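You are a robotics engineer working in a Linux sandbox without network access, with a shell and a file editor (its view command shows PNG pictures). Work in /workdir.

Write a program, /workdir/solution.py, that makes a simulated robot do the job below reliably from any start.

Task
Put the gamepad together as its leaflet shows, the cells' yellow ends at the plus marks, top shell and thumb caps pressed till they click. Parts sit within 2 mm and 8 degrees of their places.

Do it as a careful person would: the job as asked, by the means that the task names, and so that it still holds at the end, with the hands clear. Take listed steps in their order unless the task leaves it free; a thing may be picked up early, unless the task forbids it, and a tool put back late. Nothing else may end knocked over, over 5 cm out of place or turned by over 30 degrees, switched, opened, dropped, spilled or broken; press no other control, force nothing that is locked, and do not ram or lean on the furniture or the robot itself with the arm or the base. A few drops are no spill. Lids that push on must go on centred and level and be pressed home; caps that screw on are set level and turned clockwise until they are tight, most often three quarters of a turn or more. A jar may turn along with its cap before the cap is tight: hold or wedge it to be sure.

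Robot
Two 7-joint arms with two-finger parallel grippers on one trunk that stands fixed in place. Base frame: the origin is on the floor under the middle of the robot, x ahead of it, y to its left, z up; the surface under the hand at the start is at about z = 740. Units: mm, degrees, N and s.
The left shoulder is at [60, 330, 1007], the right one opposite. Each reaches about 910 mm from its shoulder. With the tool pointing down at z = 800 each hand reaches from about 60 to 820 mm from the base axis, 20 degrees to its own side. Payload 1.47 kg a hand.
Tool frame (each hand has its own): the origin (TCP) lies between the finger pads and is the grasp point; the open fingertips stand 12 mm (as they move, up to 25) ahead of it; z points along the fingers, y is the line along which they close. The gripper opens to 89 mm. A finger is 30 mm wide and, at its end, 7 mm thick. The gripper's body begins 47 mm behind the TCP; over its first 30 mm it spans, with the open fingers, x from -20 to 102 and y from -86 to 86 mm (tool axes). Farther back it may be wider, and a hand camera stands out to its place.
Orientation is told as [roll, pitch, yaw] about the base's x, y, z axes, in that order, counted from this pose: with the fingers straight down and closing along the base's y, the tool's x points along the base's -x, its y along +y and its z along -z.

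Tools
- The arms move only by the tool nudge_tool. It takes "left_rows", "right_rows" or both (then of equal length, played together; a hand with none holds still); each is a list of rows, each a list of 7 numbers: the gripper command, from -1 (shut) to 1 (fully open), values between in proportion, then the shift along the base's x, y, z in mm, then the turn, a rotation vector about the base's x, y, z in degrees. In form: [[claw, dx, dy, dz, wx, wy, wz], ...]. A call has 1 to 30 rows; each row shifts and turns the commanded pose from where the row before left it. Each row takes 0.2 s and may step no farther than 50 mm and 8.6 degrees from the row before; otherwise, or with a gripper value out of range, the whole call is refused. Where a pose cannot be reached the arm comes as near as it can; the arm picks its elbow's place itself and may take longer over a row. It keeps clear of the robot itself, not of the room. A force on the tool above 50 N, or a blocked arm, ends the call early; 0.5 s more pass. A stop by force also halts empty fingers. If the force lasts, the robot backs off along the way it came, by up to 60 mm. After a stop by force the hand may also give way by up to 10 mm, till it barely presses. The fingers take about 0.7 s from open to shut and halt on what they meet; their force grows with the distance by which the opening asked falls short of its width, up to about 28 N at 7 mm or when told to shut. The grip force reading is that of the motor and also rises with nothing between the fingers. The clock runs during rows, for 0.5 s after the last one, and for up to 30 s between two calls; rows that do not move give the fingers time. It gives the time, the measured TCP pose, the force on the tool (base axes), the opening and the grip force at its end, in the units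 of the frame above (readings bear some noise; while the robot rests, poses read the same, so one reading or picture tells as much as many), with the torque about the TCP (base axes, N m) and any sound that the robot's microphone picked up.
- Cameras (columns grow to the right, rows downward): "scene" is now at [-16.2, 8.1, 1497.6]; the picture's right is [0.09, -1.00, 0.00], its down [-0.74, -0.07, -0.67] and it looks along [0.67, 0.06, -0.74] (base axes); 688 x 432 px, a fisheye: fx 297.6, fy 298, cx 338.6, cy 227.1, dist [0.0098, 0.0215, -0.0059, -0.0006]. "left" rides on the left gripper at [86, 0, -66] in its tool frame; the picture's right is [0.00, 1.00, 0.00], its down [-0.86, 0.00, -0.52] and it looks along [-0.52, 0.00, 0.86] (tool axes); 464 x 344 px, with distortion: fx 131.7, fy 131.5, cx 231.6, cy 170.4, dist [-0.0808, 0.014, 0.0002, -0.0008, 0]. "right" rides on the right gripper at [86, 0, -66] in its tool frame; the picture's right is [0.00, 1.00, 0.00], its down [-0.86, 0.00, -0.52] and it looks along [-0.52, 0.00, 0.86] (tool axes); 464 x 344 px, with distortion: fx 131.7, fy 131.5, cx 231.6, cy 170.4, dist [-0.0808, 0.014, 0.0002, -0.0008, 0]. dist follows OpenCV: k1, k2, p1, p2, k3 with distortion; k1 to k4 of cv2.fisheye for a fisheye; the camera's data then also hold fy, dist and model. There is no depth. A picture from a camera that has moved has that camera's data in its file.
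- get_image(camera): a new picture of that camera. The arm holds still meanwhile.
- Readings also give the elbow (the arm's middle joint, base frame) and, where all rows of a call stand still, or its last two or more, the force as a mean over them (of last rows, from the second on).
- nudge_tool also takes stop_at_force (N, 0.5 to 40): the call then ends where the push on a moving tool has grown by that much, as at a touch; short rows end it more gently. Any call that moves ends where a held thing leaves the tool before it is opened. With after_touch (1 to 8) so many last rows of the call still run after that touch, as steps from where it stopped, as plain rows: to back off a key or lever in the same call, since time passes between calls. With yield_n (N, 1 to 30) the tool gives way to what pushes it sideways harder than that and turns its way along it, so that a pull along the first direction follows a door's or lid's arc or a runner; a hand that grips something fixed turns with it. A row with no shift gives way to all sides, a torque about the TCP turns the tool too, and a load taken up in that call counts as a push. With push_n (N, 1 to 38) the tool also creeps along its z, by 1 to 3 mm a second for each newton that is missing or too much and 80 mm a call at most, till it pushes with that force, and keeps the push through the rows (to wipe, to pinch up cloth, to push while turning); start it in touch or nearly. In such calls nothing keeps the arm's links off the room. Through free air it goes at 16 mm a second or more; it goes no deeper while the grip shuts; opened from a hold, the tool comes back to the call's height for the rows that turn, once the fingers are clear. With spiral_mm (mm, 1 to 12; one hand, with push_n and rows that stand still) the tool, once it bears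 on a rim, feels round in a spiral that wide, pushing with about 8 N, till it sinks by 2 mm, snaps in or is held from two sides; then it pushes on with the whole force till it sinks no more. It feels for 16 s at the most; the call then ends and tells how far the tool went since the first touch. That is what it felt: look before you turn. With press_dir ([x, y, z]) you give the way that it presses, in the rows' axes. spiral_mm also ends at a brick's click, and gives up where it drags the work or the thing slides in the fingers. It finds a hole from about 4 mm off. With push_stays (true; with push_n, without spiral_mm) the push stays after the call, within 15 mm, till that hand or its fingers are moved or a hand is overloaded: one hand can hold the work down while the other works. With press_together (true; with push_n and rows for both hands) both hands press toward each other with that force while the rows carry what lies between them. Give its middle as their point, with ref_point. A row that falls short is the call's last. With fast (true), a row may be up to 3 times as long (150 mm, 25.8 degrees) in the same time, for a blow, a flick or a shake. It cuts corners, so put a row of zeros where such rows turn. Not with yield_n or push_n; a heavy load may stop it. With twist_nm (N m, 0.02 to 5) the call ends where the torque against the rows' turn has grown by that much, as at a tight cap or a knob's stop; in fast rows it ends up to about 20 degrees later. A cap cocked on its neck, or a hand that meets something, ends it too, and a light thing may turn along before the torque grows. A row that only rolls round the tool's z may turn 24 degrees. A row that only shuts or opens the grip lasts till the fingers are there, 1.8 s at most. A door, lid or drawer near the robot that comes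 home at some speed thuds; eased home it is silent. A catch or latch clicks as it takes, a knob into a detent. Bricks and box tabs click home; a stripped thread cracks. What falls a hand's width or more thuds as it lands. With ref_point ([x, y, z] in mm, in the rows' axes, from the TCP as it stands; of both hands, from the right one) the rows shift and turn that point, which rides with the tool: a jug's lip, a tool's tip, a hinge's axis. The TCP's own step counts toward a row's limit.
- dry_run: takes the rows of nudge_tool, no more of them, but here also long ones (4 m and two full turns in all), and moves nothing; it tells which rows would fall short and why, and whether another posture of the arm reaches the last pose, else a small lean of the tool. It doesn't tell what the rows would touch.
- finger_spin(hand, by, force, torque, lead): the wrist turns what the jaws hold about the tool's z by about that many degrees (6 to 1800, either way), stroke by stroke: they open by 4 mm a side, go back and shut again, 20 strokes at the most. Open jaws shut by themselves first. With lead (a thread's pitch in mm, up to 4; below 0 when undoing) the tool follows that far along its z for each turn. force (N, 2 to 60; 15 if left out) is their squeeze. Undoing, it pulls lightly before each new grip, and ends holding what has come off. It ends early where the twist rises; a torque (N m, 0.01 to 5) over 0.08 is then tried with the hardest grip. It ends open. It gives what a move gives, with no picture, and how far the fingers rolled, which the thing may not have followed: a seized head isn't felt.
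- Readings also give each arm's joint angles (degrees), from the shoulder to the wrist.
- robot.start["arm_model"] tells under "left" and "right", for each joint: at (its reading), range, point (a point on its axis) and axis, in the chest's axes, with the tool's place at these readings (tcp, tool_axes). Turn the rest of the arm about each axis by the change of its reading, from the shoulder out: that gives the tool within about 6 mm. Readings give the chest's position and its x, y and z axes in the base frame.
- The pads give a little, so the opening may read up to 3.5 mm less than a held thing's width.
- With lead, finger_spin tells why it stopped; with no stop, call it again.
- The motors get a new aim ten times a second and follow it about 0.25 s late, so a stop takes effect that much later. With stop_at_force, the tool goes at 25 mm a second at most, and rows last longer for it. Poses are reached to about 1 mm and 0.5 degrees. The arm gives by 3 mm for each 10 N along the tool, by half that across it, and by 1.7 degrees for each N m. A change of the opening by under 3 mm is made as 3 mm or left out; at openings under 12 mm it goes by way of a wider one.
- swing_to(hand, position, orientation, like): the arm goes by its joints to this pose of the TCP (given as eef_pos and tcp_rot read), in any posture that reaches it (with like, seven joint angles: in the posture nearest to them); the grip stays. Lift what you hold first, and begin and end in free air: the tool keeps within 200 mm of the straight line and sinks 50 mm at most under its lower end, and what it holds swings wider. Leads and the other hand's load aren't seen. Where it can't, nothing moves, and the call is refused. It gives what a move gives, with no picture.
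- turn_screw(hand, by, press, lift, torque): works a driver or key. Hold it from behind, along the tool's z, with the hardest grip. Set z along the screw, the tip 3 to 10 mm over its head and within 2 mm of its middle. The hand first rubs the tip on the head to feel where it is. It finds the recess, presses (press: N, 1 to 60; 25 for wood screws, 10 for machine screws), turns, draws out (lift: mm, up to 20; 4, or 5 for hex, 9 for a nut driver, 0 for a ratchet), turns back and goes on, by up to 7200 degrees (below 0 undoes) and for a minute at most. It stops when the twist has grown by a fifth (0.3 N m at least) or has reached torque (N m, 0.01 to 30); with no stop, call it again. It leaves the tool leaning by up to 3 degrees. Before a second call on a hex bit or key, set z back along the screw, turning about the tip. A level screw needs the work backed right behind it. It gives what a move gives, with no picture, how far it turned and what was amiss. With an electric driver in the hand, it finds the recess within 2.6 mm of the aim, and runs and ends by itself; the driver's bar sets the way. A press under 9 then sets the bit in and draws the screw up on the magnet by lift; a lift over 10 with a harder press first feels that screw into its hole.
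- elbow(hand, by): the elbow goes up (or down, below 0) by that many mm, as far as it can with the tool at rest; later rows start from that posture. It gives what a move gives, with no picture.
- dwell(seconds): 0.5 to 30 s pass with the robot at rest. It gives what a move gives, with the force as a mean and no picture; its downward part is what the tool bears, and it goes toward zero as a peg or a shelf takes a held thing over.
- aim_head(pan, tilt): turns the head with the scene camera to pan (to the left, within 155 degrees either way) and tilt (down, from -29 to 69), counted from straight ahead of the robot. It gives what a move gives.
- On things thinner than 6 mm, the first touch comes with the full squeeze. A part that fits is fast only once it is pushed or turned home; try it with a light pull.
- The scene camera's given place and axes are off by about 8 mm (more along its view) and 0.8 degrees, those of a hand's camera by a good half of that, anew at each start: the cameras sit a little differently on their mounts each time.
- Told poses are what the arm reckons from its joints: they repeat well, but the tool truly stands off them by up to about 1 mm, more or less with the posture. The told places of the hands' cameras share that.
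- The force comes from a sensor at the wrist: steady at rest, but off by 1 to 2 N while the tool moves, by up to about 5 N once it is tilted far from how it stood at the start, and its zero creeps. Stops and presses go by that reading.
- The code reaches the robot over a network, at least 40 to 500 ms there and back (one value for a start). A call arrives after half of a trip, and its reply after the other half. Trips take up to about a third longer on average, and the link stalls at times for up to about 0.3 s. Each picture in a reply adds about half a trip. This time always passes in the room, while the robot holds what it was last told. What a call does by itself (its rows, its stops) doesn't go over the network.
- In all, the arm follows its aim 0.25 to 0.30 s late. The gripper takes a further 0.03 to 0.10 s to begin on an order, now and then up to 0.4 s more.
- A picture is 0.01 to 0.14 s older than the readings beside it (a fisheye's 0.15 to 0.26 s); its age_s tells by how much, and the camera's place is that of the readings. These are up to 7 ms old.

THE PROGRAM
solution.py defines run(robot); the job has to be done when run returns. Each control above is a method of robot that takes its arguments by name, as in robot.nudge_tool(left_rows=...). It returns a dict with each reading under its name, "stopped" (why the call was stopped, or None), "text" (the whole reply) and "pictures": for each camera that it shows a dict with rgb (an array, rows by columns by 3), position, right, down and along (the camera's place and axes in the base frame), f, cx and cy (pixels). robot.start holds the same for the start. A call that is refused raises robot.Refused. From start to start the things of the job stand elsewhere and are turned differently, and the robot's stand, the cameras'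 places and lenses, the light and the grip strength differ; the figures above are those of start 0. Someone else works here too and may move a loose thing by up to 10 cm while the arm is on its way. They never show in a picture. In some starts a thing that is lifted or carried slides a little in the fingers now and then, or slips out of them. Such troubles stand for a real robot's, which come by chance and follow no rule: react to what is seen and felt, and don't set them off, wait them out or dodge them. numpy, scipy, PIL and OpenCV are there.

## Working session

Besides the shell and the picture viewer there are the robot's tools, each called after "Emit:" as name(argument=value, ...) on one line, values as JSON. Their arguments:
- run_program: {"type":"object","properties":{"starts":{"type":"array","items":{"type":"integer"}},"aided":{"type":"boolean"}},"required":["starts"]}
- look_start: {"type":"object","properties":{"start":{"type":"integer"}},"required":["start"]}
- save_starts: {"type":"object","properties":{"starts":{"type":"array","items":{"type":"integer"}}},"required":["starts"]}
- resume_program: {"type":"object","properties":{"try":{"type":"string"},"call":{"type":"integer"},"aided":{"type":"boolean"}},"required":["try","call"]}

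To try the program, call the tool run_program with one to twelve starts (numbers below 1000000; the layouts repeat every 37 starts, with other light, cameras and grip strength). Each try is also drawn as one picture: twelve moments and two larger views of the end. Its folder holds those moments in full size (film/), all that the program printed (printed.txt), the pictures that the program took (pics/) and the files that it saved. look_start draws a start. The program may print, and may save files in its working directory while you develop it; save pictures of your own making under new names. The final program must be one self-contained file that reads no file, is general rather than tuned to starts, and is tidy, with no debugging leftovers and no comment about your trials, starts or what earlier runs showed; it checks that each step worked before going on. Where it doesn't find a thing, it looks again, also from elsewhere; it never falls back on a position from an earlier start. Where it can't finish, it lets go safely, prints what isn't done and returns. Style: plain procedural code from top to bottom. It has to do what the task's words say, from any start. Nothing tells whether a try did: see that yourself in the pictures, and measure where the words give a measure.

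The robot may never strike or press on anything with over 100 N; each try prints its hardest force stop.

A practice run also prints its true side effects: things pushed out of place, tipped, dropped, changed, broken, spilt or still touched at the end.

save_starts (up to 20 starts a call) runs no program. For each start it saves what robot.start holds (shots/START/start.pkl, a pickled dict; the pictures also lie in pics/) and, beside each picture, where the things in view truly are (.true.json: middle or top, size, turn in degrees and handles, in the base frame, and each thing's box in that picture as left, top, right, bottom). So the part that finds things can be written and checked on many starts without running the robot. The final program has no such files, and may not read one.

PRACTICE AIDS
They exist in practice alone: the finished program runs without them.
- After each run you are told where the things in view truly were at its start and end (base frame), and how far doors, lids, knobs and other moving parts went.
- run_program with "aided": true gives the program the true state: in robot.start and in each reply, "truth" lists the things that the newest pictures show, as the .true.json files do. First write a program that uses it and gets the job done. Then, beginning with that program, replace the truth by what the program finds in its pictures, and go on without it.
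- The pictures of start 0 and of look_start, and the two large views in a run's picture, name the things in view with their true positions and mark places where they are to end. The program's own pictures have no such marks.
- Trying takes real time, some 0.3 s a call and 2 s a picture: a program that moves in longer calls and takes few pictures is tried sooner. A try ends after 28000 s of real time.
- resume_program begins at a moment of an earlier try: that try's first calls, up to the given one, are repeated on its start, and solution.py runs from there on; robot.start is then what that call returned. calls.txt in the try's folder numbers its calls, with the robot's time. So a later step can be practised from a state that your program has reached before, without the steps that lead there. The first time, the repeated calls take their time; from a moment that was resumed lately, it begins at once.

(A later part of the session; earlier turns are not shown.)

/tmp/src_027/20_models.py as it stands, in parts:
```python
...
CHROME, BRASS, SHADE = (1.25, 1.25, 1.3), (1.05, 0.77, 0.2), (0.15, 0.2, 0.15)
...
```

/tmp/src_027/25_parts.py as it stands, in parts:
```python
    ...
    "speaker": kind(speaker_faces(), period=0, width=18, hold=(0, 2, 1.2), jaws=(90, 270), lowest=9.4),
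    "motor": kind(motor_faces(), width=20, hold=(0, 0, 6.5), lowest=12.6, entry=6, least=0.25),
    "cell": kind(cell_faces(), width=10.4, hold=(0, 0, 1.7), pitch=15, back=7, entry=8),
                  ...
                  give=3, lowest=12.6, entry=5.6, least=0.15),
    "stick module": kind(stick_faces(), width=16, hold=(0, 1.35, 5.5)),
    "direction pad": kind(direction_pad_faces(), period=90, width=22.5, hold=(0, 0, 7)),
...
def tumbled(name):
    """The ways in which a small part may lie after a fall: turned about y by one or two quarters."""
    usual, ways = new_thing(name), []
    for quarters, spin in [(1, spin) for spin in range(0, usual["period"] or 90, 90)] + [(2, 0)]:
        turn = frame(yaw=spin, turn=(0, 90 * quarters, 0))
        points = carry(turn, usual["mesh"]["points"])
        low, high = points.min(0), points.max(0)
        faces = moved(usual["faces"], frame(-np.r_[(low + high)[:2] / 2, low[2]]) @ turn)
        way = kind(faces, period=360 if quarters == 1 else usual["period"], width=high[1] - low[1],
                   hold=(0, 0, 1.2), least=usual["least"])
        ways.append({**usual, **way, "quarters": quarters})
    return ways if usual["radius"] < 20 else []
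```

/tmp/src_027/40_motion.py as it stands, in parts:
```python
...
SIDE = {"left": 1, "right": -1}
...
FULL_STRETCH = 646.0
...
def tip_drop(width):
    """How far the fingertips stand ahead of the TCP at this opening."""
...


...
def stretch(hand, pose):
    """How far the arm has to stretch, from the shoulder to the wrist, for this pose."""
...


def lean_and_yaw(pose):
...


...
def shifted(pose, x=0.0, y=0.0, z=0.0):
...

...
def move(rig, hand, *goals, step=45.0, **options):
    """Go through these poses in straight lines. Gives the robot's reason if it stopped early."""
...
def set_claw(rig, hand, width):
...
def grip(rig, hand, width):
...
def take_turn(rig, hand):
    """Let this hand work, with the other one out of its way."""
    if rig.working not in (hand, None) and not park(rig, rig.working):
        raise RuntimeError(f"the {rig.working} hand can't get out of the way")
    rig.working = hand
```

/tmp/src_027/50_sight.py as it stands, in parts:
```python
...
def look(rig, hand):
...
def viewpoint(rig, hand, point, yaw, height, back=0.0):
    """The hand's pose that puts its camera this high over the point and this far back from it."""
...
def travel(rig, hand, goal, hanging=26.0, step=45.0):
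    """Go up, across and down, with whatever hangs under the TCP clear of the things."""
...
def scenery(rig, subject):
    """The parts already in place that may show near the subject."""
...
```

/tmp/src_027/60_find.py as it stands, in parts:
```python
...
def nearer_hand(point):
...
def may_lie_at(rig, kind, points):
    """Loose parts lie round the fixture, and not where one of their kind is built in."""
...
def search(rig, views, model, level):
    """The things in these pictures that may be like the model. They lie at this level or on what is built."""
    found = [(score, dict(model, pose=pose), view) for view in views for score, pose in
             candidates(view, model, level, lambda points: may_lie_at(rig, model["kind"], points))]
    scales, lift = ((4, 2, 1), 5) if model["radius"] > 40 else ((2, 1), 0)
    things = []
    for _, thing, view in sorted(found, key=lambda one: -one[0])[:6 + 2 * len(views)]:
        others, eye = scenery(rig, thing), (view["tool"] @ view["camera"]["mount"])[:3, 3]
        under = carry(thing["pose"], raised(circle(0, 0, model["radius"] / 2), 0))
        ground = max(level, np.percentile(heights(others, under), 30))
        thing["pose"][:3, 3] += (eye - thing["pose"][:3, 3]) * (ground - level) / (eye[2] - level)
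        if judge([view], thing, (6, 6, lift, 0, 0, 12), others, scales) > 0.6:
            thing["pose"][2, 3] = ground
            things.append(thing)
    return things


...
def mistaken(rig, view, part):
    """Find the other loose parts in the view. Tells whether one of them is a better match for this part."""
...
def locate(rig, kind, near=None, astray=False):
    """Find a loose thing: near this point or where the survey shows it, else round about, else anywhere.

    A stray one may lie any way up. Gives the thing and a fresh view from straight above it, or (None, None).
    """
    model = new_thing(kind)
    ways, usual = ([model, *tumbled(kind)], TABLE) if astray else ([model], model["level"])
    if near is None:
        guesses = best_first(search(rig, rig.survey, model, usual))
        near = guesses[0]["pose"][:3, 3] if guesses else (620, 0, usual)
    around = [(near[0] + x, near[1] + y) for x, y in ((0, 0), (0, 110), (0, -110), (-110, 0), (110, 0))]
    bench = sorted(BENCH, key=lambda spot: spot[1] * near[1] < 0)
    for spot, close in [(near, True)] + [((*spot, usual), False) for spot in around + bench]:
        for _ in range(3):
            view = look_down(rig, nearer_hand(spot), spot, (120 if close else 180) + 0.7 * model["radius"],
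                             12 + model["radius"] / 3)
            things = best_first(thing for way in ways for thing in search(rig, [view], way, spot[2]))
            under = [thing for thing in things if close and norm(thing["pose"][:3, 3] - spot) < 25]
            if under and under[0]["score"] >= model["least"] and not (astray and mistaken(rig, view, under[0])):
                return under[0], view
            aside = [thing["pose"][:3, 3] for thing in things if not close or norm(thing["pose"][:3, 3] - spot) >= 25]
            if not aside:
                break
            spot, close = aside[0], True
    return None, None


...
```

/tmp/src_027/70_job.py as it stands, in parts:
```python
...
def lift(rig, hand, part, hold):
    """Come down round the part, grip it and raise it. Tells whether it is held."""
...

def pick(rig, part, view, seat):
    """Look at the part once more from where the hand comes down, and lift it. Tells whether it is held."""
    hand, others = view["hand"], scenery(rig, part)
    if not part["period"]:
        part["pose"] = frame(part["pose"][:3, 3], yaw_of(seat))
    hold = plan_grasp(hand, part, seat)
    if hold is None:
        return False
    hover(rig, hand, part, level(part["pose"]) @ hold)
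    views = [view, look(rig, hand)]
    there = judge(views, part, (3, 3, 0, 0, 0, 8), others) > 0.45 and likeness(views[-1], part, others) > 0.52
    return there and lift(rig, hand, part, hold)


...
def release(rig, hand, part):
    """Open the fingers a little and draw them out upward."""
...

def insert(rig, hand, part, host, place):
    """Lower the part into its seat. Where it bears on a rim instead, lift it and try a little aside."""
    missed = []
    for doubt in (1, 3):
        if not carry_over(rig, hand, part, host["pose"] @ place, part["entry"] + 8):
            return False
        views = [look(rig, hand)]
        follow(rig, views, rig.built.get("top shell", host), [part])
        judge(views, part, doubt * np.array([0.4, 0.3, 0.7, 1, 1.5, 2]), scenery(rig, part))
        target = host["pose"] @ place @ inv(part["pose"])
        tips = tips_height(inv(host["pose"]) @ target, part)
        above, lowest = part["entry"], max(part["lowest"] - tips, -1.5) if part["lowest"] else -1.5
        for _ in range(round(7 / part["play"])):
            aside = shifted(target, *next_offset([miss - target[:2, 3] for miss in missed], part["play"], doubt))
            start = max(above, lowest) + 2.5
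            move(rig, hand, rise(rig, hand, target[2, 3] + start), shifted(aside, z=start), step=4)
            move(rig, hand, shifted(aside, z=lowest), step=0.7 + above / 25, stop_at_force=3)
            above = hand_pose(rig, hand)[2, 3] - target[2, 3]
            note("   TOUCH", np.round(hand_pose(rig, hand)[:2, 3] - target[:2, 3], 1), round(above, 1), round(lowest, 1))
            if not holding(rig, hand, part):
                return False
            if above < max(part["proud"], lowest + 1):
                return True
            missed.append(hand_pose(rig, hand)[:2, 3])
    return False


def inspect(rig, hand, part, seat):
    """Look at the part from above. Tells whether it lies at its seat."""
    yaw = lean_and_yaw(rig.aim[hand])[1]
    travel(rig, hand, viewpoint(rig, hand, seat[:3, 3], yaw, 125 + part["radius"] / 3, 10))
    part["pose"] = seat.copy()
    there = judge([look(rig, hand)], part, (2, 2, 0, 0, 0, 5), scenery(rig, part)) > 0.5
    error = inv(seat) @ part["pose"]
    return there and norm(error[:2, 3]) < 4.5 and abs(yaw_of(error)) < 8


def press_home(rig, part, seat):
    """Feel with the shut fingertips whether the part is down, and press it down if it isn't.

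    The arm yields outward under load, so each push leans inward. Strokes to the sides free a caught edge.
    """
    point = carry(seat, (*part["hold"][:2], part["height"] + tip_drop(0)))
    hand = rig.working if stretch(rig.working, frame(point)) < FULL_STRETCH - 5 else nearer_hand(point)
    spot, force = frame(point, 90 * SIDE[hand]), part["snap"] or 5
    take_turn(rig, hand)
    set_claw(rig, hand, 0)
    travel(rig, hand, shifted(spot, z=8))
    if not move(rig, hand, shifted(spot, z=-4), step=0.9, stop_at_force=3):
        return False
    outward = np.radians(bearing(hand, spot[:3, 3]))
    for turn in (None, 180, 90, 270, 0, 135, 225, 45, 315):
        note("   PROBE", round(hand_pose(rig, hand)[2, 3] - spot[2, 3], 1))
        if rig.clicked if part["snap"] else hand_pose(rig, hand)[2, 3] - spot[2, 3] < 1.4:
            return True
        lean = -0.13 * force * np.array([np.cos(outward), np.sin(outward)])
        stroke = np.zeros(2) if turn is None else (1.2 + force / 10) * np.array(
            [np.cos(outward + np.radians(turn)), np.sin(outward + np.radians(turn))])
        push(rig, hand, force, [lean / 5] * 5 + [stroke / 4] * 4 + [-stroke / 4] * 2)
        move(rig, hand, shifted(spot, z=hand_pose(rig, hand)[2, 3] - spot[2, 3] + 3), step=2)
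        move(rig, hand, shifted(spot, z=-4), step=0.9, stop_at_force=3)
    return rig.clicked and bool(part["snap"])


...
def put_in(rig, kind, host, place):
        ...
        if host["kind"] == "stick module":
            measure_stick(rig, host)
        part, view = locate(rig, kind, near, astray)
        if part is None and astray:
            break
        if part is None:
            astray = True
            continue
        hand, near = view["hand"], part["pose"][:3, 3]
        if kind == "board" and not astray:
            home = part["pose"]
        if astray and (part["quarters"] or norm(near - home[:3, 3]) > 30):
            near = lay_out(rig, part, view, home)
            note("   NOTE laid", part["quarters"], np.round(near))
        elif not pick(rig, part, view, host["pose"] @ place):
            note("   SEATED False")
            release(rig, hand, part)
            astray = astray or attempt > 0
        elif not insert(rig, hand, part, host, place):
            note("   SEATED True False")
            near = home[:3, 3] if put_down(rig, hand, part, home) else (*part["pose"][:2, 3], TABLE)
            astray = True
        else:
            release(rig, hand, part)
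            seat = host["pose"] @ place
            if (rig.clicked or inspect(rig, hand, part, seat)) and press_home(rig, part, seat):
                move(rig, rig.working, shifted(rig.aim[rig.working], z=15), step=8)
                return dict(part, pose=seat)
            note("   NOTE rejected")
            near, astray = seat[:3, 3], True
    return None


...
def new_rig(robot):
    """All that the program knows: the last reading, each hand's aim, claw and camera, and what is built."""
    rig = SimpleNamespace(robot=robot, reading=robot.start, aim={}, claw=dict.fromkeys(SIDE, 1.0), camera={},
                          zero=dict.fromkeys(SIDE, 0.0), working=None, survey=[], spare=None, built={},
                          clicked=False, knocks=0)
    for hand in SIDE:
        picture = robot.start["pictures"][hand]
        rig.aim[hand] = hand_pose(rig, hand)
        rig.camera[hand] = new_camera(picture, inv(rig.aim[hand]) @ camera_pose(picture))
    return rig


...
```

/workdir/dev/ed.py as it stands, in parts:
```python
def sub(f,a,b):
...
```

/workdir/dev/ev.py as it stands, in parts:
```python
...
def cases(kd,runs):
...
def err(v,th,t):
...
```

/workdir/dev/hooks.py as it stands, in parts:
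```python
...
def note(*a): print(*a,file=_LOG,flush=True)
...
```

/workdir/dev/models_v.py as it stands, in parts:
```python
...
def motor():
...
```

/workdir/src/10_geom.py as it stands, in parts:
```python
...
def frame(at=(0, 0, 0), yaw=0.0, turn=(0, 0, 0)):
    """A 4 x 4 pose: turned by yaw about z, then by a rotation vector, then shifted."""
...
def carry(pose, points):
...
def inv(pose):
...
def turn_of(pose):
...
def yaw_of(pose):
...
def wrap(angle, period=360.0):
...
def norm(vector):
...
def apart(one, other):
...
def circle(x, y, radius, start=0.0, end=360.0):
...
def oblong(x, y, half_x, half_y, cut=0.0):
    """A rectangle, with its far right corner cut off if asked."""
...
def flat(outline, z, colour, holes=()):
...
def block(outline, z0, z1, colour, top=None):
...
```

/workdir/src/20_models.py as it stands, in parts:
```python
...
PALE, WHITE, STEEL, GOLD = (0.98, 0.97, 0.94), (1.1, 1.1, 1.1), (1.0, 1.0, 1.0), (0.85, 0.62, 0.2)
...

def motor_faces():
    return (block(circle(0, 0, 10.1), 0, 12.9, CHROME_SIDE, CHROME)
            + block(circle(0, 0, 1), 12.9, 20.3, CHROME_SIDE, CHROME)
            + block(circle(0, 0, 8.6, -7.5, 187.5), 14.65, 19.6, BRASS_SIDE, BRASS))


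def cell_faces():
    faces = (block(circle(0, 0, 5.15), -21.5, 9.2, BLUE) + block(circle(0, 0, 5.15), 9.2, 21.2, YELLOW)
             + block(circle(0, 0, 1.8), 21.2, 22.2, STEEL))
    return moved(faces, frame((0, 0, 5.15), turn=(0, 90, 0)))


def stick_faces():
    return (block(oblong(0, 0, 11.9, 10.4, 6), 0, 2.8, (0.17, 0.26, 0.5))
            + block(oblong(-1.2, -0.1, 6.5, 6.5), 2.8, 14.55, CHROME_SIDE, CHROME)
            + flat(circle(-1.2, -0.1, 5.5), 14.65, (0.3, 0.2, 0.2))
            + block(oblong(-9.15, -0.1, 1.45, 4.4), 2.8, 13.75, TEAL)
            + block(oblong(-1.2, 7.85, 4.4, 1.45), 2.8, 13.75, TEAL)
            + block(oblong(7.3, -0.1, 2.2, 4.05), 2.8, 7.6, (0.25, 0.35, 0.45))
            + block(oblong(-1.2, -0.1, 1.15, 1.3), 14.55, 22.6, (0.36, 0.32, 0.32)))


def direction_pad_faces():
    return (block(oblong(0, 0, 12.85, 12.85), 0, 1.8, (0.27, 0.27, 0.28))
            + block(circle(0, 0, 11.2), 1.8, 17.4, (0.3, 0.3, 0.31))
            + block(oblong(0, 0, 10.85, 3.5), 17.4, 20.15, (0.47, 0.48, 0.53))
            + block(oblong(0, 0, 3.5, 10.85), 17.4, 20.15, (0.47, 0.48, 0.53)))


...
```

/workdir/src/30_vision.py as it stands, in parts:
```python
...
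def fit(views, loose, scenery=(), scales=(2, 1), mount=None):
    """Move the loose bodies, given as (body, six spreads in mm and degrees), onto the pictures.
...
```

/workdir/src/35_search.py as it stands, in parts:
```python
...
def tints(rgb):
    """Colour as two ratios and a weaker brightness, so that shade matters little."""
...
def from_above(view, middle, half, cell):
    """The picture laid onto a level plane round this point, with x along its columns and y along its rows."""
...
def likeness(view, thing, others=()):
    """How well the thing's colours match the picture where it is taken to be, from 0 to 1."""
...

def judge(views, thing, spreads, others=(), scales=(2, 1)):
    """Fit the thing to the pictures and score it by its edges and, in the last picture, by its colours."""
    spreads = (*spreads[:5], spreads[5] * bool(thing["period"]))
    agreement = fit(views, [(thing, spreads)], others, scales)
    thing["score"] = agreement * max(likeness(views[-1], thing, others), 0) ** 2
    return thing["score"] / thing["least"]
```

```bash
cd /workdir/dev && export OMP_NUM_THREADS=1 OPENBLAS_NUM_THREADS=1 && python3 - <<'E'
import re
f='/workdir/src/20_models.py';s=open(f).read()
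a=s.index('def motor_faces');b=s.index('def cell_faces')
s=s[:a]+'''def motor_faces():
    return (block(circle(0, 0, 9.8), 0, 12.9, CHROME_SIDE, CHROME) + block(circle(0, 0, 0.7), 12.9, 20.2, WHITE)
            + block(circle(0, 0.1, 8.1, -10, 190), 14.3, 19.9, BRASS_SIDE, BRASS))


'''+s[b:]
a=s.index('def stick_faces');b=s.index('def direction_pad_faces')
s=s[:a]+'''def stick_faces():
    gimbal, dark_teal = np.vstack([circle(-0.9, -0.15, 5.2, -90, 90), [(-6.1, 4.2), (-6.1, -5)]]), (0.16, 0.5, 0.48)
    return (block(oblong(0, 0, 12, 10.45, 5.5), 0, 2.9, (0.25, 0.33, 0.55), (0.14, 0.21, 0.41))
            + block(oblong(-0.9, 0.25, 6.4, 6.3), 2.9, 14.5, CHROME_SIDE, CHROME)
            + flat(gimbal, 15.4, (0.21, 0.13, 0.14))
            + block(oblong(-9, 0.05, 1.3, 4.65), 2.9, 13.75, dark_teal)
            + block(oblong(-1.4, 8.4, 4.6, 1.45), 2.9, 14.2, dark_teal)
            + block(oblong(-10, 0.25, 0.4, 1.8), 7.85, 11.4, STEEL)
            + block(oblong(7.65, 0.25, 1.65, 4.15), 2.9, 7, (0.25, 0.39, 0.4))
            + block(oblong(-1.2, 0, 1.8, 1.6), 14.5, 22.7, (0.2, 0.17, 0.18)))


'''+s[b:]
open(f,'w').write(s)
E
(python3 ev.py motor 02 > /tmp/m1.txt &  python3 ev.py 'stick module' 02 > /tmp/s1.txt; wait); cat /tmp/m1.txt /tmp/s1.txt
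```

```text
nadir  54 mean [ 0.12 -0.1   0.1   1.6   2.68  0.96] sd [0.61 0.47 0.   1.71 0.39 0.01] min [1.85 0.91] maxyaw 4.7
hover  54 mean [-1.11  0.17  0.1  -1.77  2.3   0.88] sd [1.69 0.51 0.   1.91 0.15 0.01] min [1.95 0.85] maxyaw 9.8
both   54 mean [-0.01 -0.06  0.1   1.01  2.09  0.86] sd [0.54 0.51 0.   1.58 0.27 0.03] min [1.52 0.78] maxyaw 4.4
held0  27 mean [ 0.41  0.02 -0.09  1.    0.    0.  ] sd [0.62 0.36 0.96 3.16 0.   0.  ] min [0. 0.] maxyaw 8.6
held1  27 mean [ 0.33  0.13 -0.35  0.78  0.88  0.78] sd [0.58 0.4  0.61 2.57 0.3  0.03] min [0.37 0.72] maxyaw 6.8
held3  27 mean [ 0.24  0.29 -0.24  0.5   0.91  0.78] sd [0.64 0.42 0.52 1.67 0.31 0.03] min [0.39 0.71] maxyaw 4.4
seat   46 mean [-0.18  0.01  0.1  -0.08  2.54  0.9 ] sd [1.35 0.58 0.   2.66 0.48 0.05] min [1.52 0.75] maxyaw 6.2
nadir  23 mean [ 0.23 -0.01 -0.65  0.08  1.53  0.88] sd [0.59 0.39 0.   0.31 0.11 0.03] min [1.28 0.83] maxyaw 0.7
hover  23 mean [ 1.01 -0.19 -0.65 -0.29  1.62  0.9 ] sd [0.68 0.55 0.   0.38 0.07 0.02] min [1.48 0.86] maxyaw 1.0
both   23 mean [ 0.35 -0.05 -0.65  0.09  1.57  0.89] sd [0.58 0.42 0.   0.4  0.08 0.02] min [1.42 0.85] maxyaw 0.8
held0  24 mean [ 0.38 -0.76  0.19  0.06  0.    0.  ] sd [0.61 0.56 1.37 0.51 0.   0.  ] min [0. 0.] maxyaw 1.5
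held1  24 mean [ 0.3  -0.48 -0.09 -1.    0.83  0.8 ] sd [0.58 0.57 0.81 0.83 0.11 0.02] min [0.62 0.73] maxyaw 2.6
held3  24 mean [ 0.38 -0.56 -0.56 -3.75  0.91  0.81] sd [0.63 0.66 0.69 2.71 0.12 0.03] min [0.74 0.74] maxyaw 10.8
seat   63 mean [ 0.15  0.06 -0.65 -0.13  1.04  0.83] sd [0.64 0.77 0.   1.99 0.17 0.05] min [0.67 0.72] maxyaw 4.9
```

```bash
cd /workdir/dev && export OMP_NUM_THREADS=1 OPENBLAS_NUM_THREADS=1 && cat > eh.py <<'E'
# held fits: change against the prior, tight and loose, and the true change
from ev import *
for kd in sys.argv[1].split(','):
    R=[];seen=set()
    for what,f,V,th,S,t in cases(kd,['020','025','026','027']):
        if what!='held': continue
        p0=th['pose'].copy();e0=err(V[0],th,t);row=[*(-np.array(e0[:3])),t['tilt']]
        for sp in ((0.4,0.3,0.7,1,1.5,.7),(1.5,.6,3,4,5,.7)):
            th['pose']=p0.copy();j=judge(V,th,sp,S);e=err(V[0],th,t);d=turn_of(th['pose']@inv(p0))
            row+=[*(np.array(e[:3])-e0[:3]),*d[:2],j]
        R.append(row)
        if norm(row[:3])>2 or row[3]>4 or norm(row[10:13])>2 or norm(row[13:15])>4: print('   ',f[-22:],np.round(row,1).tolist())
    R=np.array(R);ok=(np.linalg.norm(R[:,:3],axis=1)<2)&(R[:,3]<4)
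    print(kd,len(R),ok.sum(),'\n  med',np.median(R[ok],0).round(1),'\n  sd ',R[ok].std(0).round(1),'\n  err sd prior/tight/loose',R[ok,:3].std(0).round(2),(R[ok,4:7]-R[ok,:3]).std(0).round(2),(R[ok,10:13]-R[ok,:3]).std(0).round(2))
E
(python3 eh.py 'speaker,motor,cell,stick module,thumb cap' > /tmp/m1.txt &  python3 eh.py 'board,direction pad,menu strip,button pad,top shell' > /tmp/s1.txt; wait); cat /tmp/m1.txt /tmp/s1.txt
```

```text
    020_start25/fit008.pkl [0.5, -0.0, -0.3, 0.0, 0.2, 0.0, 0.8, 0.1, -0.9, 0.5, -0.7, 0.1, 2.1, 1.5, -2.9, 0.5]
    020_start30/fit008.pkl [0.4, -0.3, 0.6, 2.0, 0.2, 0.1, 1.1, -0.5, -1.8, 0.6, -0.7, 0.1, 1.9, -3.5, -2.7, 0.6]
    025_start62/fit008.pkl [0.6, 0.3, 0.2, 1.0, 0.2, 0.1, 0.9, 0.0, -1.4, 0.4, -0.8, 0.0, 2.2, -0.0, -4.2, 0.5]
    026_start54/fit008.pkl [-0.3, 0.6, 0.9, 7.0, 0.4, 0.1, 1.5, -0.0, -0.4, 0.5, -0.3, 0.1, 2.2, -2.3, -0.4, 0.5]
    026_start62/fit008.pkl [0.3, 0.1, 0.4, 0.0, 0.1, 0.1, 0.7, -0.1, -1.1, 0.4, -0.9, 0.0, 1.9, -0.6, -2.4, 0.4]
    027_start62/fit007.pkl [-0.1, 0.1, 0.6, 2.0, 0.1, 0.1, 0.6, 0.1, -1.1, 0.3, -0.8, 0.0, 1.7, 1.1, -5.4, 0.4]
speaker 15 14 
  med [ 0.3  0.   0.6  1.   0.1  0.   0.8  0.  -1.1  0.4 -0.7  0.   1.6  0.  -2.7  0.4] 
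  sd  [0.5 0.5 0.3 0.8 0.1 0.1 0.2 0.2 0.4 0.1 0.2 0.1 0.3 1.4 1.3 0.1] 
  err sd prior/tight/loose [0.47 0.51 0.32] [0.42 0.48 0.37] [0.47 0.49 0.52]
    020_start13/fit013.pkl [-0.6, -0.0, -0.2, 0.0, -0.1, 0.0, -0.6, 0.6, 1.4, 0.6, 0.1, 0.4, -0.9, 4.9, 3.6, 0.7]
    020_start13/fit018.pkl [-0.8, 0.2, -0.3, 0.0, -0.1, -0.2, -0.3, 1.2, 0.4, 1.0, -0.1, 0.1, -0.3, 4.9, 4.2, 1.1]
    020_start30/fit020.pkl [-0.6, -0.6, -0.1, 0.0, 0.0, 0.0, -0.0, 1.0, -0.2, 1.2, -0.2, 0.4, -0.1, 3.9, 1.1, 1.1]
    026_start62/fit018.pkl [0.7, -0.1, 4.6, 0.0, 0.4, 0.3, 2.3, -0.3, 1.5, 0.9, 0.7, -0.3, 3.9, -3.1, -1.1, 1.2]
    027_start50/fit011.pkl [-0.6, -0.3, -1.1, 0.0, -0.3, 0.0, -1.1, 0.6, 0.6, 0.8, -0.2, 0.3, -1.3, 2.7, 3.1, 0.7]
motor 27 26 
  med [-0.4 -0.  -0.1  0.  -0.1  0.1 -0.3  0.4 -0.3  0.9 -0.1  0.2 -0.4  1.8  0.2  0.9] 
  sd  [0.6 0.4 0.4 0.3 0.1 0.1 0.4 0.4 0.6 0.3 0.4 0.2 0.6 1.4 1.7 0.3] 
  err sd prior/tight/loose [0.59 0.37 0.39] [0.57 0.4  0.44] [0.75 0.41 0.62]
    020_start25/fit033.pkl [-0.5, -0.5, -0.4, 2.0, -0.3, -0.0, -0.3, 0.1, -0.7, 0.1, -0.7, -0.3, -0.4, 1.9, -4.2, 0.1]
    020_start25/fit043.pkl [0.5, 0.1, 0.3, 0.0, 0.1, 0.2, 0.4, -0.1, -1.4, 0.1, -1.5, 0.2, 1.0, -2.3, -7.1, 0.1]
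    /020_start4/fit023.pkl [-1.5, -0.3, 0.7, 5.0, -0.1, -0.2, -0.0, -0.0, -0.6, 0.2, -0.2, -0.5, 0.0, 1.1, -4.3, 0.2]
    /020_start4/fit028.pkl [-1.0, 0.6, 0.8, 1.0, -0.1, -0.2, 0.1, 0.0, -1.0, 0.2, -0.6, -0.4, 0.2, 0.8, -4.6, 0.1]
    026_start41/fit023.pkl [0.7, -0.5, 0.1, 1.0, -0.0, -0.2, 0.0, -0.0, -0.7, 0.1, -0.6, -0.8, 0.4, 1.4, -4.0, 0.2]
    026_start41/fit028.pkl [-0.2, -0.2, 0.7, 0.0, 0.0, -0.1, 0.1, 0.0, -0.5, 0.1, -0.5, -0.5, 0.3, 1.3, -4.4, 0.1]
    026_start54/fit023.pkl [-0.7, 0.2, -0.1, 1.0, -0.1, 0.1, -0.0, 0.1, -0.7, 0.1, -0.2, 0.3, 0.1, -0.4, -4.0, 0.1]
    026_start54/fit028.pkl [-0.9, 0.5, 0.5, 3.0, -0.1, 0.0, -0.1, -0.0, -0.4, 0.1, -0.7, -0.5, -0.3, 0.8, -4.1, 0.2]
    /027_start5/fit023.pkl [-0.9, 0.7, -0.3, 5.0, -0.1, -0.2, 0.1, 0.1, -1.0, 0.1, -0.6, -0.6, 0.3, 0.2, -3.7, 0.1]
    027_start50/fit023.pkl [-0.5, -0.3, 0.4, 3.0, -0.2, -0.1, -0.3, -0.1, -0.4, 0.0, -0.8, 0.1, -1.2, -0.2, -4.3, 0.0]
    /027_start6/fit022.pkl [0.2, -0.0, 0.1, 0.0, -0.0, -0.2, 0.0, 0.0, -0.6, 0.1, -0.4, -0.5, -0.0, 1.4, -4.0, 0.1]
cell 23 20 
  med [-0.4  0.1  0.2  1.  -0.  -0.1  0.   0.  -0.5  0.1 -0.4 -0.4  0.1  0.8 -3.5  0.1] 
  sd  [0.4 0.4 0.5 1.1 0.1 0.1 0.2 0.1 0.3 0.1 0.4 0.3 0.4 1.2 1.4 0.1] 
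  err sd prior/tight/loose [0.43 0.38 0.5 ] [0.43 0.38 0.52] [0.66 0.44 0.64]
    020_start13/fit038.pkl [-0.1, 1.2, 0.7, 1.0, 0.1, 0.0, 0.3, -0.4, 0.8, 0.8, 0.4, 0.1, 0.2, -1.5, 4.6, 0.7]
    020_start25/fit063.pkl [-1.1, 0.9, 0.2, 1.0, -0.0, 0.2, -0.1, -0.2, 1.0, 0.8, 0.7, 0.5, -0.8, -0.7, 5.4, 1.0]
    020_start30/fit040.pkl [0.3, 1.5, -0.2, 1.0, -0.0, 0.4, -0.0, -0.6, 0.2, 0.8, 1.1, 0.3, -1.8, -2.0, 6.2, 0.9]
    026_start41/fit038.pkl [1.1, 1.9, 0.1, 0.0, 0.1, 0.5, 0.3, -1.1, 0.1, 0.7, 1.1, 0.6, -0.9, -1.8, 5.5, 0.8]
    026_start41/fit043.pkl [-0.4, 1.1, 0.7, 1.0, 0.1, 0.3, 0.0, 0.1, 1.2, 1.0, 0.0, 0.4, -0.3, 2.1, 4.1, 1.1]
    026_start54/fit043.pkl [-0.3, 0.6, -0.5, 0.0, -0.1, 0.2, -0.6, -0.3, 0.5, 0.9, 0.5, 0.6, -1.8, -0.9, 7.7, 1.0]
    /027_start5/fit032.pkl [0.1, 0.2, 1.1, 1.0, 0.0, 0.4, -0.1, -0.3, 0.3, 0.9, 0.3, 0.7, -0.6, 0.2, 5.1, 1.0]
    027_start50/fit035.pkl [-1.3, 0.5, -5.1, 13.0, -1.2, 0.1, -2.6, 0.0, -1.9, 1.0, -0.8, 0.1, -4.3, 3.2, 3.2, 1.2]
    027_start50/fit037.pkl [-0.5, 1.1, -3.6, 12.0, -0.4, 0.2, -1.5, 0.6, -0.5, 1.0, 0.8, 0.0, -4.5, 8.8, 7.8, 1.1]
    /027_start6/fit038.pkl [-0.9, -0.1, 0.6, 1.0, 0.0, -0.0, -0.1, -0.4, 0.6, 0.7, -0.2, -0.0, -0.5, -2.4, 7.0, 0.9]
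stick module 24 21 
  med [-0.3  0.6  0.2  1.  -0.   0.4 -0.1 -0.4  0.4  0.8  0.   0.6 -0.3 -0.7  3.2  0.9] 
  sd  [0.5 0.5 0.5 0.8 0.1 0.2 0.3 0.2 0.4 0.1 0.5 0.2 0.6 1.2 2.5 0.1] 
  err sd prior/tight/loose [0.53 0.54 0.53] [0.55 0.57 0.36] [0.71 0.62 0.55]
    020_start13/fit069.pkl [0.9, 0.5, 1.5, 1.0, 0.1, -0.0, 0.3, -0.2, -0.8, 0.6, -0.2, 0.0, 0.2, -1.1, -8.8, 0.6]
    020_start17/fit078.pkl [-1.8, -0.8, 0.6, 1.0, -0.0, 0.1, 0.1, -0.1, -0.1, 1.0, -0.1, 0.1, 0.1, 0.1, -0.7, 1.1]
    020_start17/fit081.pkl [-2.3, -0.8, 0.2, 1.0, -0.0, 0.0, 0.1, -0.1, 0.0, 1.1, -0.5, 0.0, 0.5, -0.8, 1.7, 1.0]
    020_start21/fit082.pkl [-0.4, -0.3, -0.2, 1.0, 0.0, 0.0, 0.1, -0.1, 0.4, 1.2, -0.9, 0.2, 1.0, -0.7, 4.4, 1.2]
    020_start25/fit094.pkl [-1.2, -0.1, 0.1, 0.0, 0.0, -0.0, 0.0, -0.2, -0.7, 0.6, 0.1, 0.0, -0.2, -1.0, -5.2, 0.6]
    020_start25/fit097.pkl [-0.3, -0.1, 0.2, 1.0, 0.0, 0.0, 0.0, -0.2, -0.7, 0.5, -0.0, 0.1, 0.3, -0.9, -5.4, 0.5]
    020_start25/fit105.pkl [-0.6, -0.1, -0.2, 0.0, 0.0, -0.0, -0.0, -0.1, -0.4, 0.4, 0.2, -0.0, 0.1, -0.5, -4.0, 0.4]
    020_start25/fit108.pkl [-0.0, 0.3, -0.3, 1.0, 0.0, -0.0, 0.1, -0.1, -0.5, 0.5, 0.1, 0.1, 0.2, -0.7, -4.3, 0.5]
    026_start54/fit070.pkl [-0.4, 0.3, 1.1, 0.0, 0.2, -0.0, 0.6, -0.0, -0.6, 0.5, 0.3, -0.0, 0.8, -0.3, -4.2, 0.5]
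    /027_start5/fit064.pkl [-0.2, -0.1, 0.6, 4.0, 0.4, -0.2, 1.7, -0.4, -0.8, 0.8, -0.4, -0.2, 2.3, -2.4, -2.6, 0.9]
    027_start50/fit062.pkl [0.4, 0.4, 1.9, 0.0, 0.2, 0.2, 0.5, -0.0, -0.5, 0.6, -0.0, 0.4, -0.1, -2.4, -6.1, 0.7]
    /027_start6/fit060.pkl [-1.8, -0.1, 2.0, 1.0, 0.3, 0.1, 0.8, -0.0, -0.8, 0.4, 0.3, 0.0, 1.9, -0.9, -3.1, 0.4]
thumb cap 42 38 
  med [-0.3  0.2  0.3  0.   0.1  0.   0.2 -0.1 -0.3  0.8 -0.   0.   0.4 -0.7 -1.5  0.8] 
  sd  [0.7 0.5 0.6 0.5 0.1 0.1 0.4 0.2 0.3 0.2 0.4 0.2 0.6 1.2 2.6 0.2] 
  err sd prior/tight/loose [0.66 0.46 0.58] [0.64 0.53 0.53] [0.78 0.55 0.76]
    020_start21/fit035.pkl [-1.0, 1.1, 1.9, 3.0, -0.6, 0.6, 2.0, 3.4, -1.6, 3.3, -0.7, 0.7, 2.1, 4.1, -1.2, 3.4]
    020_start25/fit053.pkl [0.5, 0.7, 3.5, 3.0, -0.4, 0.2, 4.0, -0.8, -3.8, 3.4, -0.5, 0.2, 4.1, -0.7, -3.9, 3.4]
    /027_start6/fit030.pkl [0.1, 0.4, 1.4, 4.0, 0.3, 0.7, 2.0, 4.5, -0.8, 3.7, 0.3, 0.7, 2.0, 4.7, -0.8, 3.7]
board 12 9 
  med [-0.4  0.1  0.4  0.  -0.1 -0.   0.8  1.6 -0.9  3.6 -0.1 -0.   0.8  1.7 -0.8  3.6] 
  sd  [0.7 0.3 0.3 0.3 0.3 0.3 0.4 0.2 0.4 0.7 0.3 0.3 0.5 0.4 0.3 0.8] 
  err sd prior/tight/loose [0.75 0.29 0.35] [0.6  0.38 0.36] [0.6  0.4  0.41]
    020_start21/fit050.pkl [-0.3, 0.4, 0.3, 1.0, -0.2, 0.1, -0.3, -0.0, -0.6, 0.3, -1.0, 0.1, 0.6, 0.2, -4.2, 0.3]
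    020_start30/fit050.pkl [0.6, 1.1, -0.2, 0.0, -0.1, 0.2, -0.1, 0.3, -0.5, 0.2, -2.0, 0.3, 1.2, 0.8, -1.8, 0.3]
    026_start41/fit048.pkl [-0.1, 0.7, 0.7, 0.0, -0.1, 0.1, -0.2, 0.3, -0.6, 0.2, -1.5, 0.2, -2.9, 1.4, 7.4, 0.2]
    /027_start6/fit042.pkl [-1.2, -0.9, -0.2, 0.0, -0.0, 0.2, -0.1, 0.3, -0.8, 0.3, -0.0, 0.3, 0.1, 2.1, -3.5, 0.3]
direction pad 11 11 
  med [-0.3  0.2  0.3  0.  -0.1  0.1 -0.1  0.2 -0.6  0.2 -0.8  0.2  0.4  0.4 -2.4  0.2] 
  sd  [0.9 0.5 0.4 0.5 0.1 0.1 0.3 0.1 0.3 0.  0.8 0.2 1.1 0.9 3.  0.1] 
  err sd prior/tight/loose [0.85 0.52 0.37] [0.79 0.56 0.57] [1.   0.59 1.3 ]
    020_start17/fit050.pkl [-1.3, -0.0, 1.5, 1.0, -0.0, -0.0, -0.0, 0.1, 0.2, 0.2, -0.5, -0.1, 0.2, 0.1, 1.2, 0.2]
    020_start30/fit055.pkl [0.3, 0.8, 1.1, 0.0, -0.2, 0.1, -0.4, -0.0, 0.3, 0.1, -0.6, 0.0, -1.4, -0.5, 4.9, 0.1]
    026_start41/fit053.pkl [0.2, 0.6, 0.3, 1.0, -0.1, -0.0, -0.2, 0.0, -0.4, 0.2, -0.2, 0.4, -0.1, 1.3, -4.5, 0.3]
    026_start54/fit053.pkl [-1.2, -0.0, 2.0, 0.0, -0.3, -0.0, -0.6, -0.1, -0.5, 0.1, -0.2, -0.4, -1.5, -1.7, -4.8, 0.2]
    /027_start6/fit046.pkl [-1.4, -0.8, 0.9, 0.0, -0.2, 0.0, -0.3, 0.3, -0.1, 0.2, -0.4, -0.4, -1.0, 4.5, -1.7, 0.3]
menu strip 11 9 
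  med [-0.1  0.3  0.9  0.  -0.1  0.  -0.1 -0.  -0.   0.2 -0.2  0.  -0.1  1.3 -1.1  0.2] 
  sd  [0.5 0.5 0.4 0.5 0.1 0.1 0.3 0.2 0.2 0.  0.3 0.2 0.9 2.2 2.4 0.1] 
  err sd prior/tight/loose [0.51 0.5  0.38] [0.53 0.52 0.5 ] [0.59 0.41 1.  ]
    020_start13/fit058.pkl [0.7, 1.0, 0.2, 0.0, -0.0, -0.2, -0.1, 0.2, -1.1, 0.3, -1.5, -0.4, 2.0, 1.7, -9.6, 0.4]
    020_start17/fit055.pkl [-0.1, -0.8, 0.2, 0.0, -0.0, 0.0, 0.3, 0.2, -0.6, 0.3, -2.5, -0.0, 4.1, 0.8, -6.2, 0.3]
    020_start30/fit060.pkl [0.4, 0.8, 0.1, 0.0, 0.1, -0.1, 0.6, 0.5, -0.6, 0.4, -1.9, -0.2, 3.7, 2.4, -6.1, 0.4]
    026_start54/fit058.pkl [0.0, -0.0, 0.6, 0.0, 0.1, 0.2, 0.4, 0.2, -0.4, 0.5, -1.1, 0.3, 2.1, 1.2, -1.4, 0.5]
button pad 12 12 
  med [-0.1  0.1  0.3  0.  -0.  -0.   0.1  0.2 -0.5  0.4 -0.7  0.   0.9  0.6 -2.2  0.4] 
  sd  [0.5 0.7 0.3 0.4 0.1 0.1 0.3 0.2 0.2 0.1 0.7 0.2 1.2 0.9 2.6 0.1] 
  err sd prior/tight/loose [0.49 0.72 0.3 ] [0.44 0.71 0.42] [0.92 0.71 1.34]
    020_start25/fit085.pkl [-0.7, 0.8, 0.5, 3.0, -1.4, 0.9, 1.2, 0.1, 1.9, 0.7, -1.4, 0.9, 1.2, 0.0, 1.9, 0.7]
    020_start30/fit065.pkl [0.3, 0.5, -0.3, 0.0, 0.6, 0.1, -2.2, 0.8, -0.6, 0.8, 0.6, 0.1, -2.2, 0.9, -0.8, 0.8]
    026_start41/fit063.pkl [-0.8, 0.3, -1.0, 0.0, 1.5, 0.4, -1.0, 0.7, -1.8, 0.7, 1.7, 0.4, -1.2, 0.7, -2.0, 0.7]
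top shell 12 12 
  med [-0.1  0.3 -0.3  0.   0.7  0.3 -0.5 -0.2 -2.   0.8  0.8  0.3 -0.3  0.  -2.3  0.8] 
  sd  [0.6 0.4 0.5 0.8 0.7 0.3 0.8 0.6 1.5 0.1 0.8 0.3 0.9 0.6 1.6 0.1] 
  err sd prior/tight/loose [0.64 0.43 0.53] [0.82 0.62 0.76] [0.84 0.65 0.75]
```

```bash
cd /workdir/dev && export OMP_NUM_THREADS=1 OPENBLAS_NUM_THREADS=1 && cat > my4.py <<'E'
from ev import *
R={}
for what,f,V,th,S,t in cases('motor',['02']):
    if what=='held': continue
    for v in V:
        eye=(v['tool']@v['camera']['mount'])[:3,3]
        if norm(eye[:2]-t['centre'][:2])>30: continue
        th['pose']=frame((*t['centre'][:2],t['foot_top_z'][0]),t['yaw']+2);judge([v],th,(2,2,0,0,0,8),S);e1=wrap(yaw_of(th['pose'])-t['yaw'])
        top=carry(th['pose'],(0,0,19.9));im,_,g=from_above(v,top,28,.45);T=tints(im)
        xy=g[...,:2]-top[:2];row=[e1]
        for Y in (-T[...,1],(im[...,0]+im[...,1])/2-im[...,2]):
            lo=np.median(Y[np.hypot(*xy.T).T>11]);hi=np.percentile(Y,90);w=np.clip(((Y-lo)/(hi-lo)-.3)/.4,0,1)*(np.hypot(*xy.T).T<11.5)
            c=np.tensordot(w,xy,2)/w.sum();d=xy-c;z=d[...,0]+1j*d[...,1]
            row.append(wrap(np.degrees(np.angle((w*z*z).sum()))/2-t['yaw'],180))
        R.setdefault('seat' if t['foot_top_z'][0]>746 else 'tray',[]).append(row)
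for k,A in R.items():
    A=np.array(A);print(k,len(A),A.mean(0).round(1),A.std(0).round(1),abs(A).max(0).round(1))
print(np.array(R['seat']).round(1).T)
E
python3 my4.py
```

```text
tray 54 [2.  1.2 0.1] [1.7 1.1 1.2] [5.1 4.  2.6]
seat 46 [0.4 1.6 0.7] [1.9 2.4 1.2] [8.9 7.6 3.6]
[[ 2.4  2.9 -0.6  1.7  1.1  1.5  2.9 -2.1 -0.4 -0.4 -1.2 -1.2 -0.7 -0.7 -0.8 -0.8 -2.  -2.   1.8  1.6  1.5  1.9 -0.2 -0.6  0.   1.3 -0.2 -0.9  0.6  0.3  8.9  0.8  0.4 -1.8 -3.2 -1.8  0.2 -0.2  0.9
   1.1 -1.   1.7  1.5  2.8  1.3 -1.4]
 [ 0.9  3.7  1.   1.1  4.1  4.7  0.  -0.6 -0.4 -0.4  0.6  0.6  0.5  0.5  1.4  1.4 -0.3 -0.3  1.5  1.1  1.8  6.8  5.8  6.6  2.8  3.5  4.1  3.6  2.3  4.1  7.6  3.3 -0.8 -0.5  1.5 -5.  -1.7 -0.2 -0.9
  -0.9  0.4  2.3  1.   2.9  2.9 -1.2]
 [-0.6  1.9  0.6  0.8  1.2  0.7  0.2  0.4  1.4  1.4  1.1  1.1  1.1  1.1  1.7  1.7  0.2  0.2  0.9  1.   1.7  2.9  2.4  2.1  0.5  0.7  1.3  0.6  0.1  1.5  3.2  1.8 -0.9  1.7 -1.2 -3.6 -1.2 -0.4 -0.5
  -0.9  0.3  0.8 -0.4  1.2  1.4 -1.3]]
```

```bash
cd /workdir/dev && export OMP_NUM_THREADS=1 OPENBLAS_NUM_THREADS=1 && cat > hy.py <<'E'
# true place of the held part's middle across the jaws, in the part's frame
from ev import *
for kd in ('stick module','speaker','top shell','button pad','menu strip','board','cell'):
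    R=[]
    for what,f,V,th,S,t in cases(kd,['020','025','026','027']):
        if what!='held' or t['tilt']>3: continue
        c=carry(inv(V[0]['tool']),t['centre']);y=wrap(t['yaw']-lean_and_yaw(V[0]['tool'])[1]);R.append((round(y/45)*45%360,c[1],V[0]['width'],V[0]['hand']=='left'))
    R=np.array(R)
    for k in np.unique(R[:,0]): print(kd,k,(R[:,0]==k).sum(),R[R[:,0]==k].mean(0)[1:].round(2),R[R[:,0]==k].std(0)[1:3].round(2))
E
python3 hy.py
```

```text
stick module 0.0 22 [-0.6 17.7  0. ] [0.58 0.19]
speaker 45.0 1 [ 0.48 17.5   1.  ] [0. 0.]
speaker 90.0 12 [ 0.04 17.55  1.  ] [0.39 0.18]
speaker 270.0 1 [-1.24 17.6   0.  ] [0. 0.]
top shell 0.0 1 [-14.51  56.4    1.  ] [0. 0.]
top shell 180.0 11 [15.17 57.46  0.27] [0.48 1.41]
button pad 45.0 12 [ 0.07 18.82  0.  ] [0.71 0.06]
menu strip 0.0 10 [0.2  5.99 0.  ] [0.4  0.07]
menu strip 180.0 1 [-0.75  5.9   0.  ] [0. 0.]
board 0.0 1 [ 0.72 49.2   0.  ] [0. 0.]
board 180.0 10 [-0.17 48.99  1.  ] [0.33 0.37]
cell 0.0 1 [ 0.17 10.6   0.  ] [0. 0.]
cell 180.0 19 [ 0.03 10.41  1.  ] [0.4  0.09]
```

```bash
cd /workdir/dev && export OMP_NUM_THREADS=1 OPENBLAS_NUM_THREADS=1 && python3 - <<'E'
from ed import sub
sub('25_parts.py','width=16, hold=(0, 1.35, 5.5))','width=18, hold=(0, 0.6, 5.5))')
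sub('25_parts.py','lowest=12.6, entry=6, least=0.25),','lowest=12.6, entry=6, least=0.3),')
sub('25_parts.py','hold=(0, 0, 1.2), least=usual["least"])','hold=(0, 0, 1.2))')
sub('35_search.py','''def judge(views''','''def weight_yaw(view, motor):
    """A motor's yaw, told by the long axis of its half-round brass weight."""
    top = carry(motor["pose"], (0, 0, motor["height"]))
    image, _, ground = from_above(view, top, 28, 0.45)
    spots, yellow = (ground - top) @ (1, 1j, 0), image @ (0.5, 0.5, -1)
    yellow -= np.median(yellow[abs(spots) > 11])
    share = np.clip(2.5 * yellow / np.percentile(yellow, 90) - 0.75, 0, 1) * (abs(spots) < 11.5)
    axis = np.angle((share * (spots - np.average(spots, weights=share)) ** 2).sum(), deg=True) / 2
    return yaw_of(motor["pose"]) + wrap(axis - yaw_of(motor["pose"]), 180)


def judge(views''')
sub('60_find.py','''        if judge([view], thing, (6, 6, lift, 0, 0, 12), others, scales) > 0.6:
            thing["pose"][2, 3] = ground
''','''        alike = judge([view], thing, (6, 6, lift, 0, 0, 12), others, scales) > 0.6
        if alike and may_lie_at(rig, model["kind"], thing["pose"][:3, 3]):
            thing["pose"][2, 3] = ground
''')
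sub('60_find.py','''            under = [thing for thing in things if close and norm(thing["pose"][:3, 3] - spot) < 25]
            if under and under[0]["score"] >= model["least"] and not (astray and mistaken(rig, view, under[0])):
''','''            under = [thing for thing in things
                     if close and norm(thing["pose"][:3, 3] - spot) < 25 and thing["score"] >= thing["least"]]
            if under and not (astray and mistaken(rig, view, under[0])):
''')
sub('70_job.py','''def pick(rig, part, view, seat):
    """Look at the part once more from where the hand comes down, and lift it. Tells whether it is held."""
''','''def pick(rig, part, view, seat, seen_twice):
    """Look whether the part is still there as the hand comes down, and lift it. Tells whether it is held."""
''')
sub('70_job.py','''    views = [view, look(rig, hand)]
    there = judge(views, part, (3, 3, 0, 0, 0, 8), others) > 0.45 and likeness(views[-1], part, others) > 0.52
    return there and lift(rig, hand, part, hold)
''','''    views, before = [view, look(rig, hand)], part["pose"]
    there = judge(views, part, (3, 3, 0, 0, 0, 8), others) > 0.45 and likeness(views[-1], part, others) > 0.52
    if not there:
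        part["pose"] = before
    if part["kind"] == "motor":
        part["pose"] = frame(part["pose"][:3, 3], weight_yaw(view, part))
    return (there or seen_twice) and lift(rig, hand, part, hold)
''')
sub('70_job.py','''def insert(rig''','''def measure_hold(rig, views, part):
    """See how the part sits in the fingers: mostly as it was gripped, but it may have slid a long way."""
    gripped, others, spin = part["pose"], scenery(rig, part), 6 if part["kind"] == "motor" else 0.7
    clear = judge(views, part, (1.5, 0.6, 3, 4, 5, spin), others) > 0.7
    if not clear or norm((part["pose"] - gripped)[:3] @ (0, 0, part["height"] / 2, 1)) < 2.8:
        part["pose"] = gripped
        fit(views, [(part, (0.4, 0.3, 0.7, 1, 1.5, spin * bool(part["period"])))], others)


def insert(rig''')
sub('70_job.py','''        judge(views, part, doubt * np.array([0.4, 0.3, 0.7, 1, 1.5, 2]), scenery(rig, part))
''','''        measure_hold(rig, views, part)
''')
s=open('/workdir/src/70_job.py').read()
a=s.index('def inspect(');b=s.index('def press_home')
s=s[:a]+'''def upright_hand(rig, point):
    """The working hand, unless only the other one reaches this point with its fingers straight down."""
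    hand = rig.working if stretch(rig.working, frame(point)) < FULL_STRETCH - 5 else nearer_hand(point)
    take_turn(rig, hand)
    return hand


def turn_in_seat(rig, part, by):
    """Grip a round part in its seat and turn it."""
    middle = carry(part["pose"], part["hold"]) + (0, 0, 3.3 + tip_drop(part["width"]))
    hand = upright_hand(rig, middle)
    grasp = frame(middle, 90 * SIDE[hand])
    set_claw(rig, hand, part["width"] + 6)
    travel(rig, hand, shifted(grasp, z=16))
    if not move(rig, hand, grasp, step=3, stop_at_force=5):
        grip(rig, hand, 0)
        move(rig, hand, rig.aim[hand] @ frame(yaw=by))
    release(rig, hand, part)


def inspect(rig, part, seat):
    """Look at the part from above, and true up a motor that has turned. Tells whether it lies at its seat."""
    for tolerance in (3.5, 3.5, 3.5, 6):
        hand, part["pose"] = rig.working, seat.copy()
        yaw = lean_and_yaw(rig.aim[hand])[1]
        travel(rig, hand, viewpoint(rig, hand, seat[:3, 3], yaw, 125 + part["radius"] / 3, 10))
        view = look(rig, hand)
        if judge([view], part, (2, 2, 0, 0, 0, 5), scenery(rig, part)) < 0.5 or apart(part, dict(pose=seat)) > 4.5:
            return False
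        if part["kind"] != "motor":
            return abs(yaw_of(inv(seat) @ part["pose"])) < 8
        error = wrap(weight_yaw(view, part) - yaw_of(seat))
        note("   NOTE yaw", round(error, 1))
        if abs(error) < tolerance:
            return True
        turn_in_seat(rig, part, -error)
    return False


'''+s[b:]
open('/workdir/src/70_job.py','w').write(s)
sub('70_job.py','''    hand = rig.working if stretch(rig.working, frame(point)) < FULL_STRETCH - 5 else nearer_hand(point)
    spot, force = frame(point, 90 * SIDE[hand]), part["snap"] or 5
    take_turn(rig, hand)
''','''    hand = upright_hand(rig, point)
    spot, force = frame(point, 90 * SIDE[hand]), part["snap"] or 5
''')
sub('70_job.py','inspect(rig, hand, part, seat)) and','inspect(rig, part, seat)) and')
sub('70_job.py','''        hand, near = view["hand"], part["pose"][:3, 3]
''','''        seen_twice = attempt > 0 and near is not None and norm(part["pose"][:3, 3] - near) < 3
        hand, near = view["hand"], part["pose"][:3, 3]
''')
sub('70_job.py','not pick(rig, part, view, host["pose"] @ place):','not pick(rig, part, view, host["pose"] @ place, seen_twice):')
sub('70_job.py','working=None, survey','working="right", survey')
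sub('40_motion.py','if rig.working not in (hand, None) and not park','if rig.working != hand and not park')
E
cd .. && python3 build.py hooks && sed -n '/^def put_in/,/^def let_go/p' src/70_job.py
```

```text
def put_in(rig, kind, host, place):
    """Fetch a part of this kind and seat it, anew if need be. Gives the part, or None."""
    near, astray, rig.clicked = None, False, False
    home = frame(rig.spare, yaw_of(host["pose"] @ place))
    for attempt in range(12):
        if host["kind"] == "stick module":
            measure_stick(rig, host)
        part, view = locate(rig, kind, near, astray)
        if part is None and astray:
            break
        if part is None:
            astray = True
            continue
        seen_twice = attempt > 0 and near is not None and norm(part["pose"][:3, 3] - near) < 3
        hand, near = view["hand"], part["pose"][:3, 3]
        if kind == "board" and not astray:
            home = part["pose"]
        if astray and (part["quarters"] or norm(near - home[:3, 3]) > 30):
            near = lay_out(rig, part, view, home)
            note("   NOTE laid", part["quarters"], np.round(near))
        elif not pick(rig, part, view, host["pose"] @ place, seen_twice):
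            note("   SEATED False")
            release(rig, hand, part)
            astray = astray or attempt > 0
        elif not insert(rig, hand, part, host, place):
            note("   SEATED True False")
            near = home[:3, 3] if put_down(rig, hand, part, home) else (*part["pose"][:2, 3], TABLE)
            astray = True
        else:
            release(rig, hand, part)
            seat = host["pose"] @ place
            if (rig.clicked or inspect(rig, part, seat)) and press_home(rig, part, seat):
                move(rig, rig.working, shifted(rig.aim[rig.working], z=15), step=8)
                return dict(part, pose=seat)
            note("   NOTE rejected")
            near, astray = seat[:3, 3], True
    return None


def let_go(rig):
```

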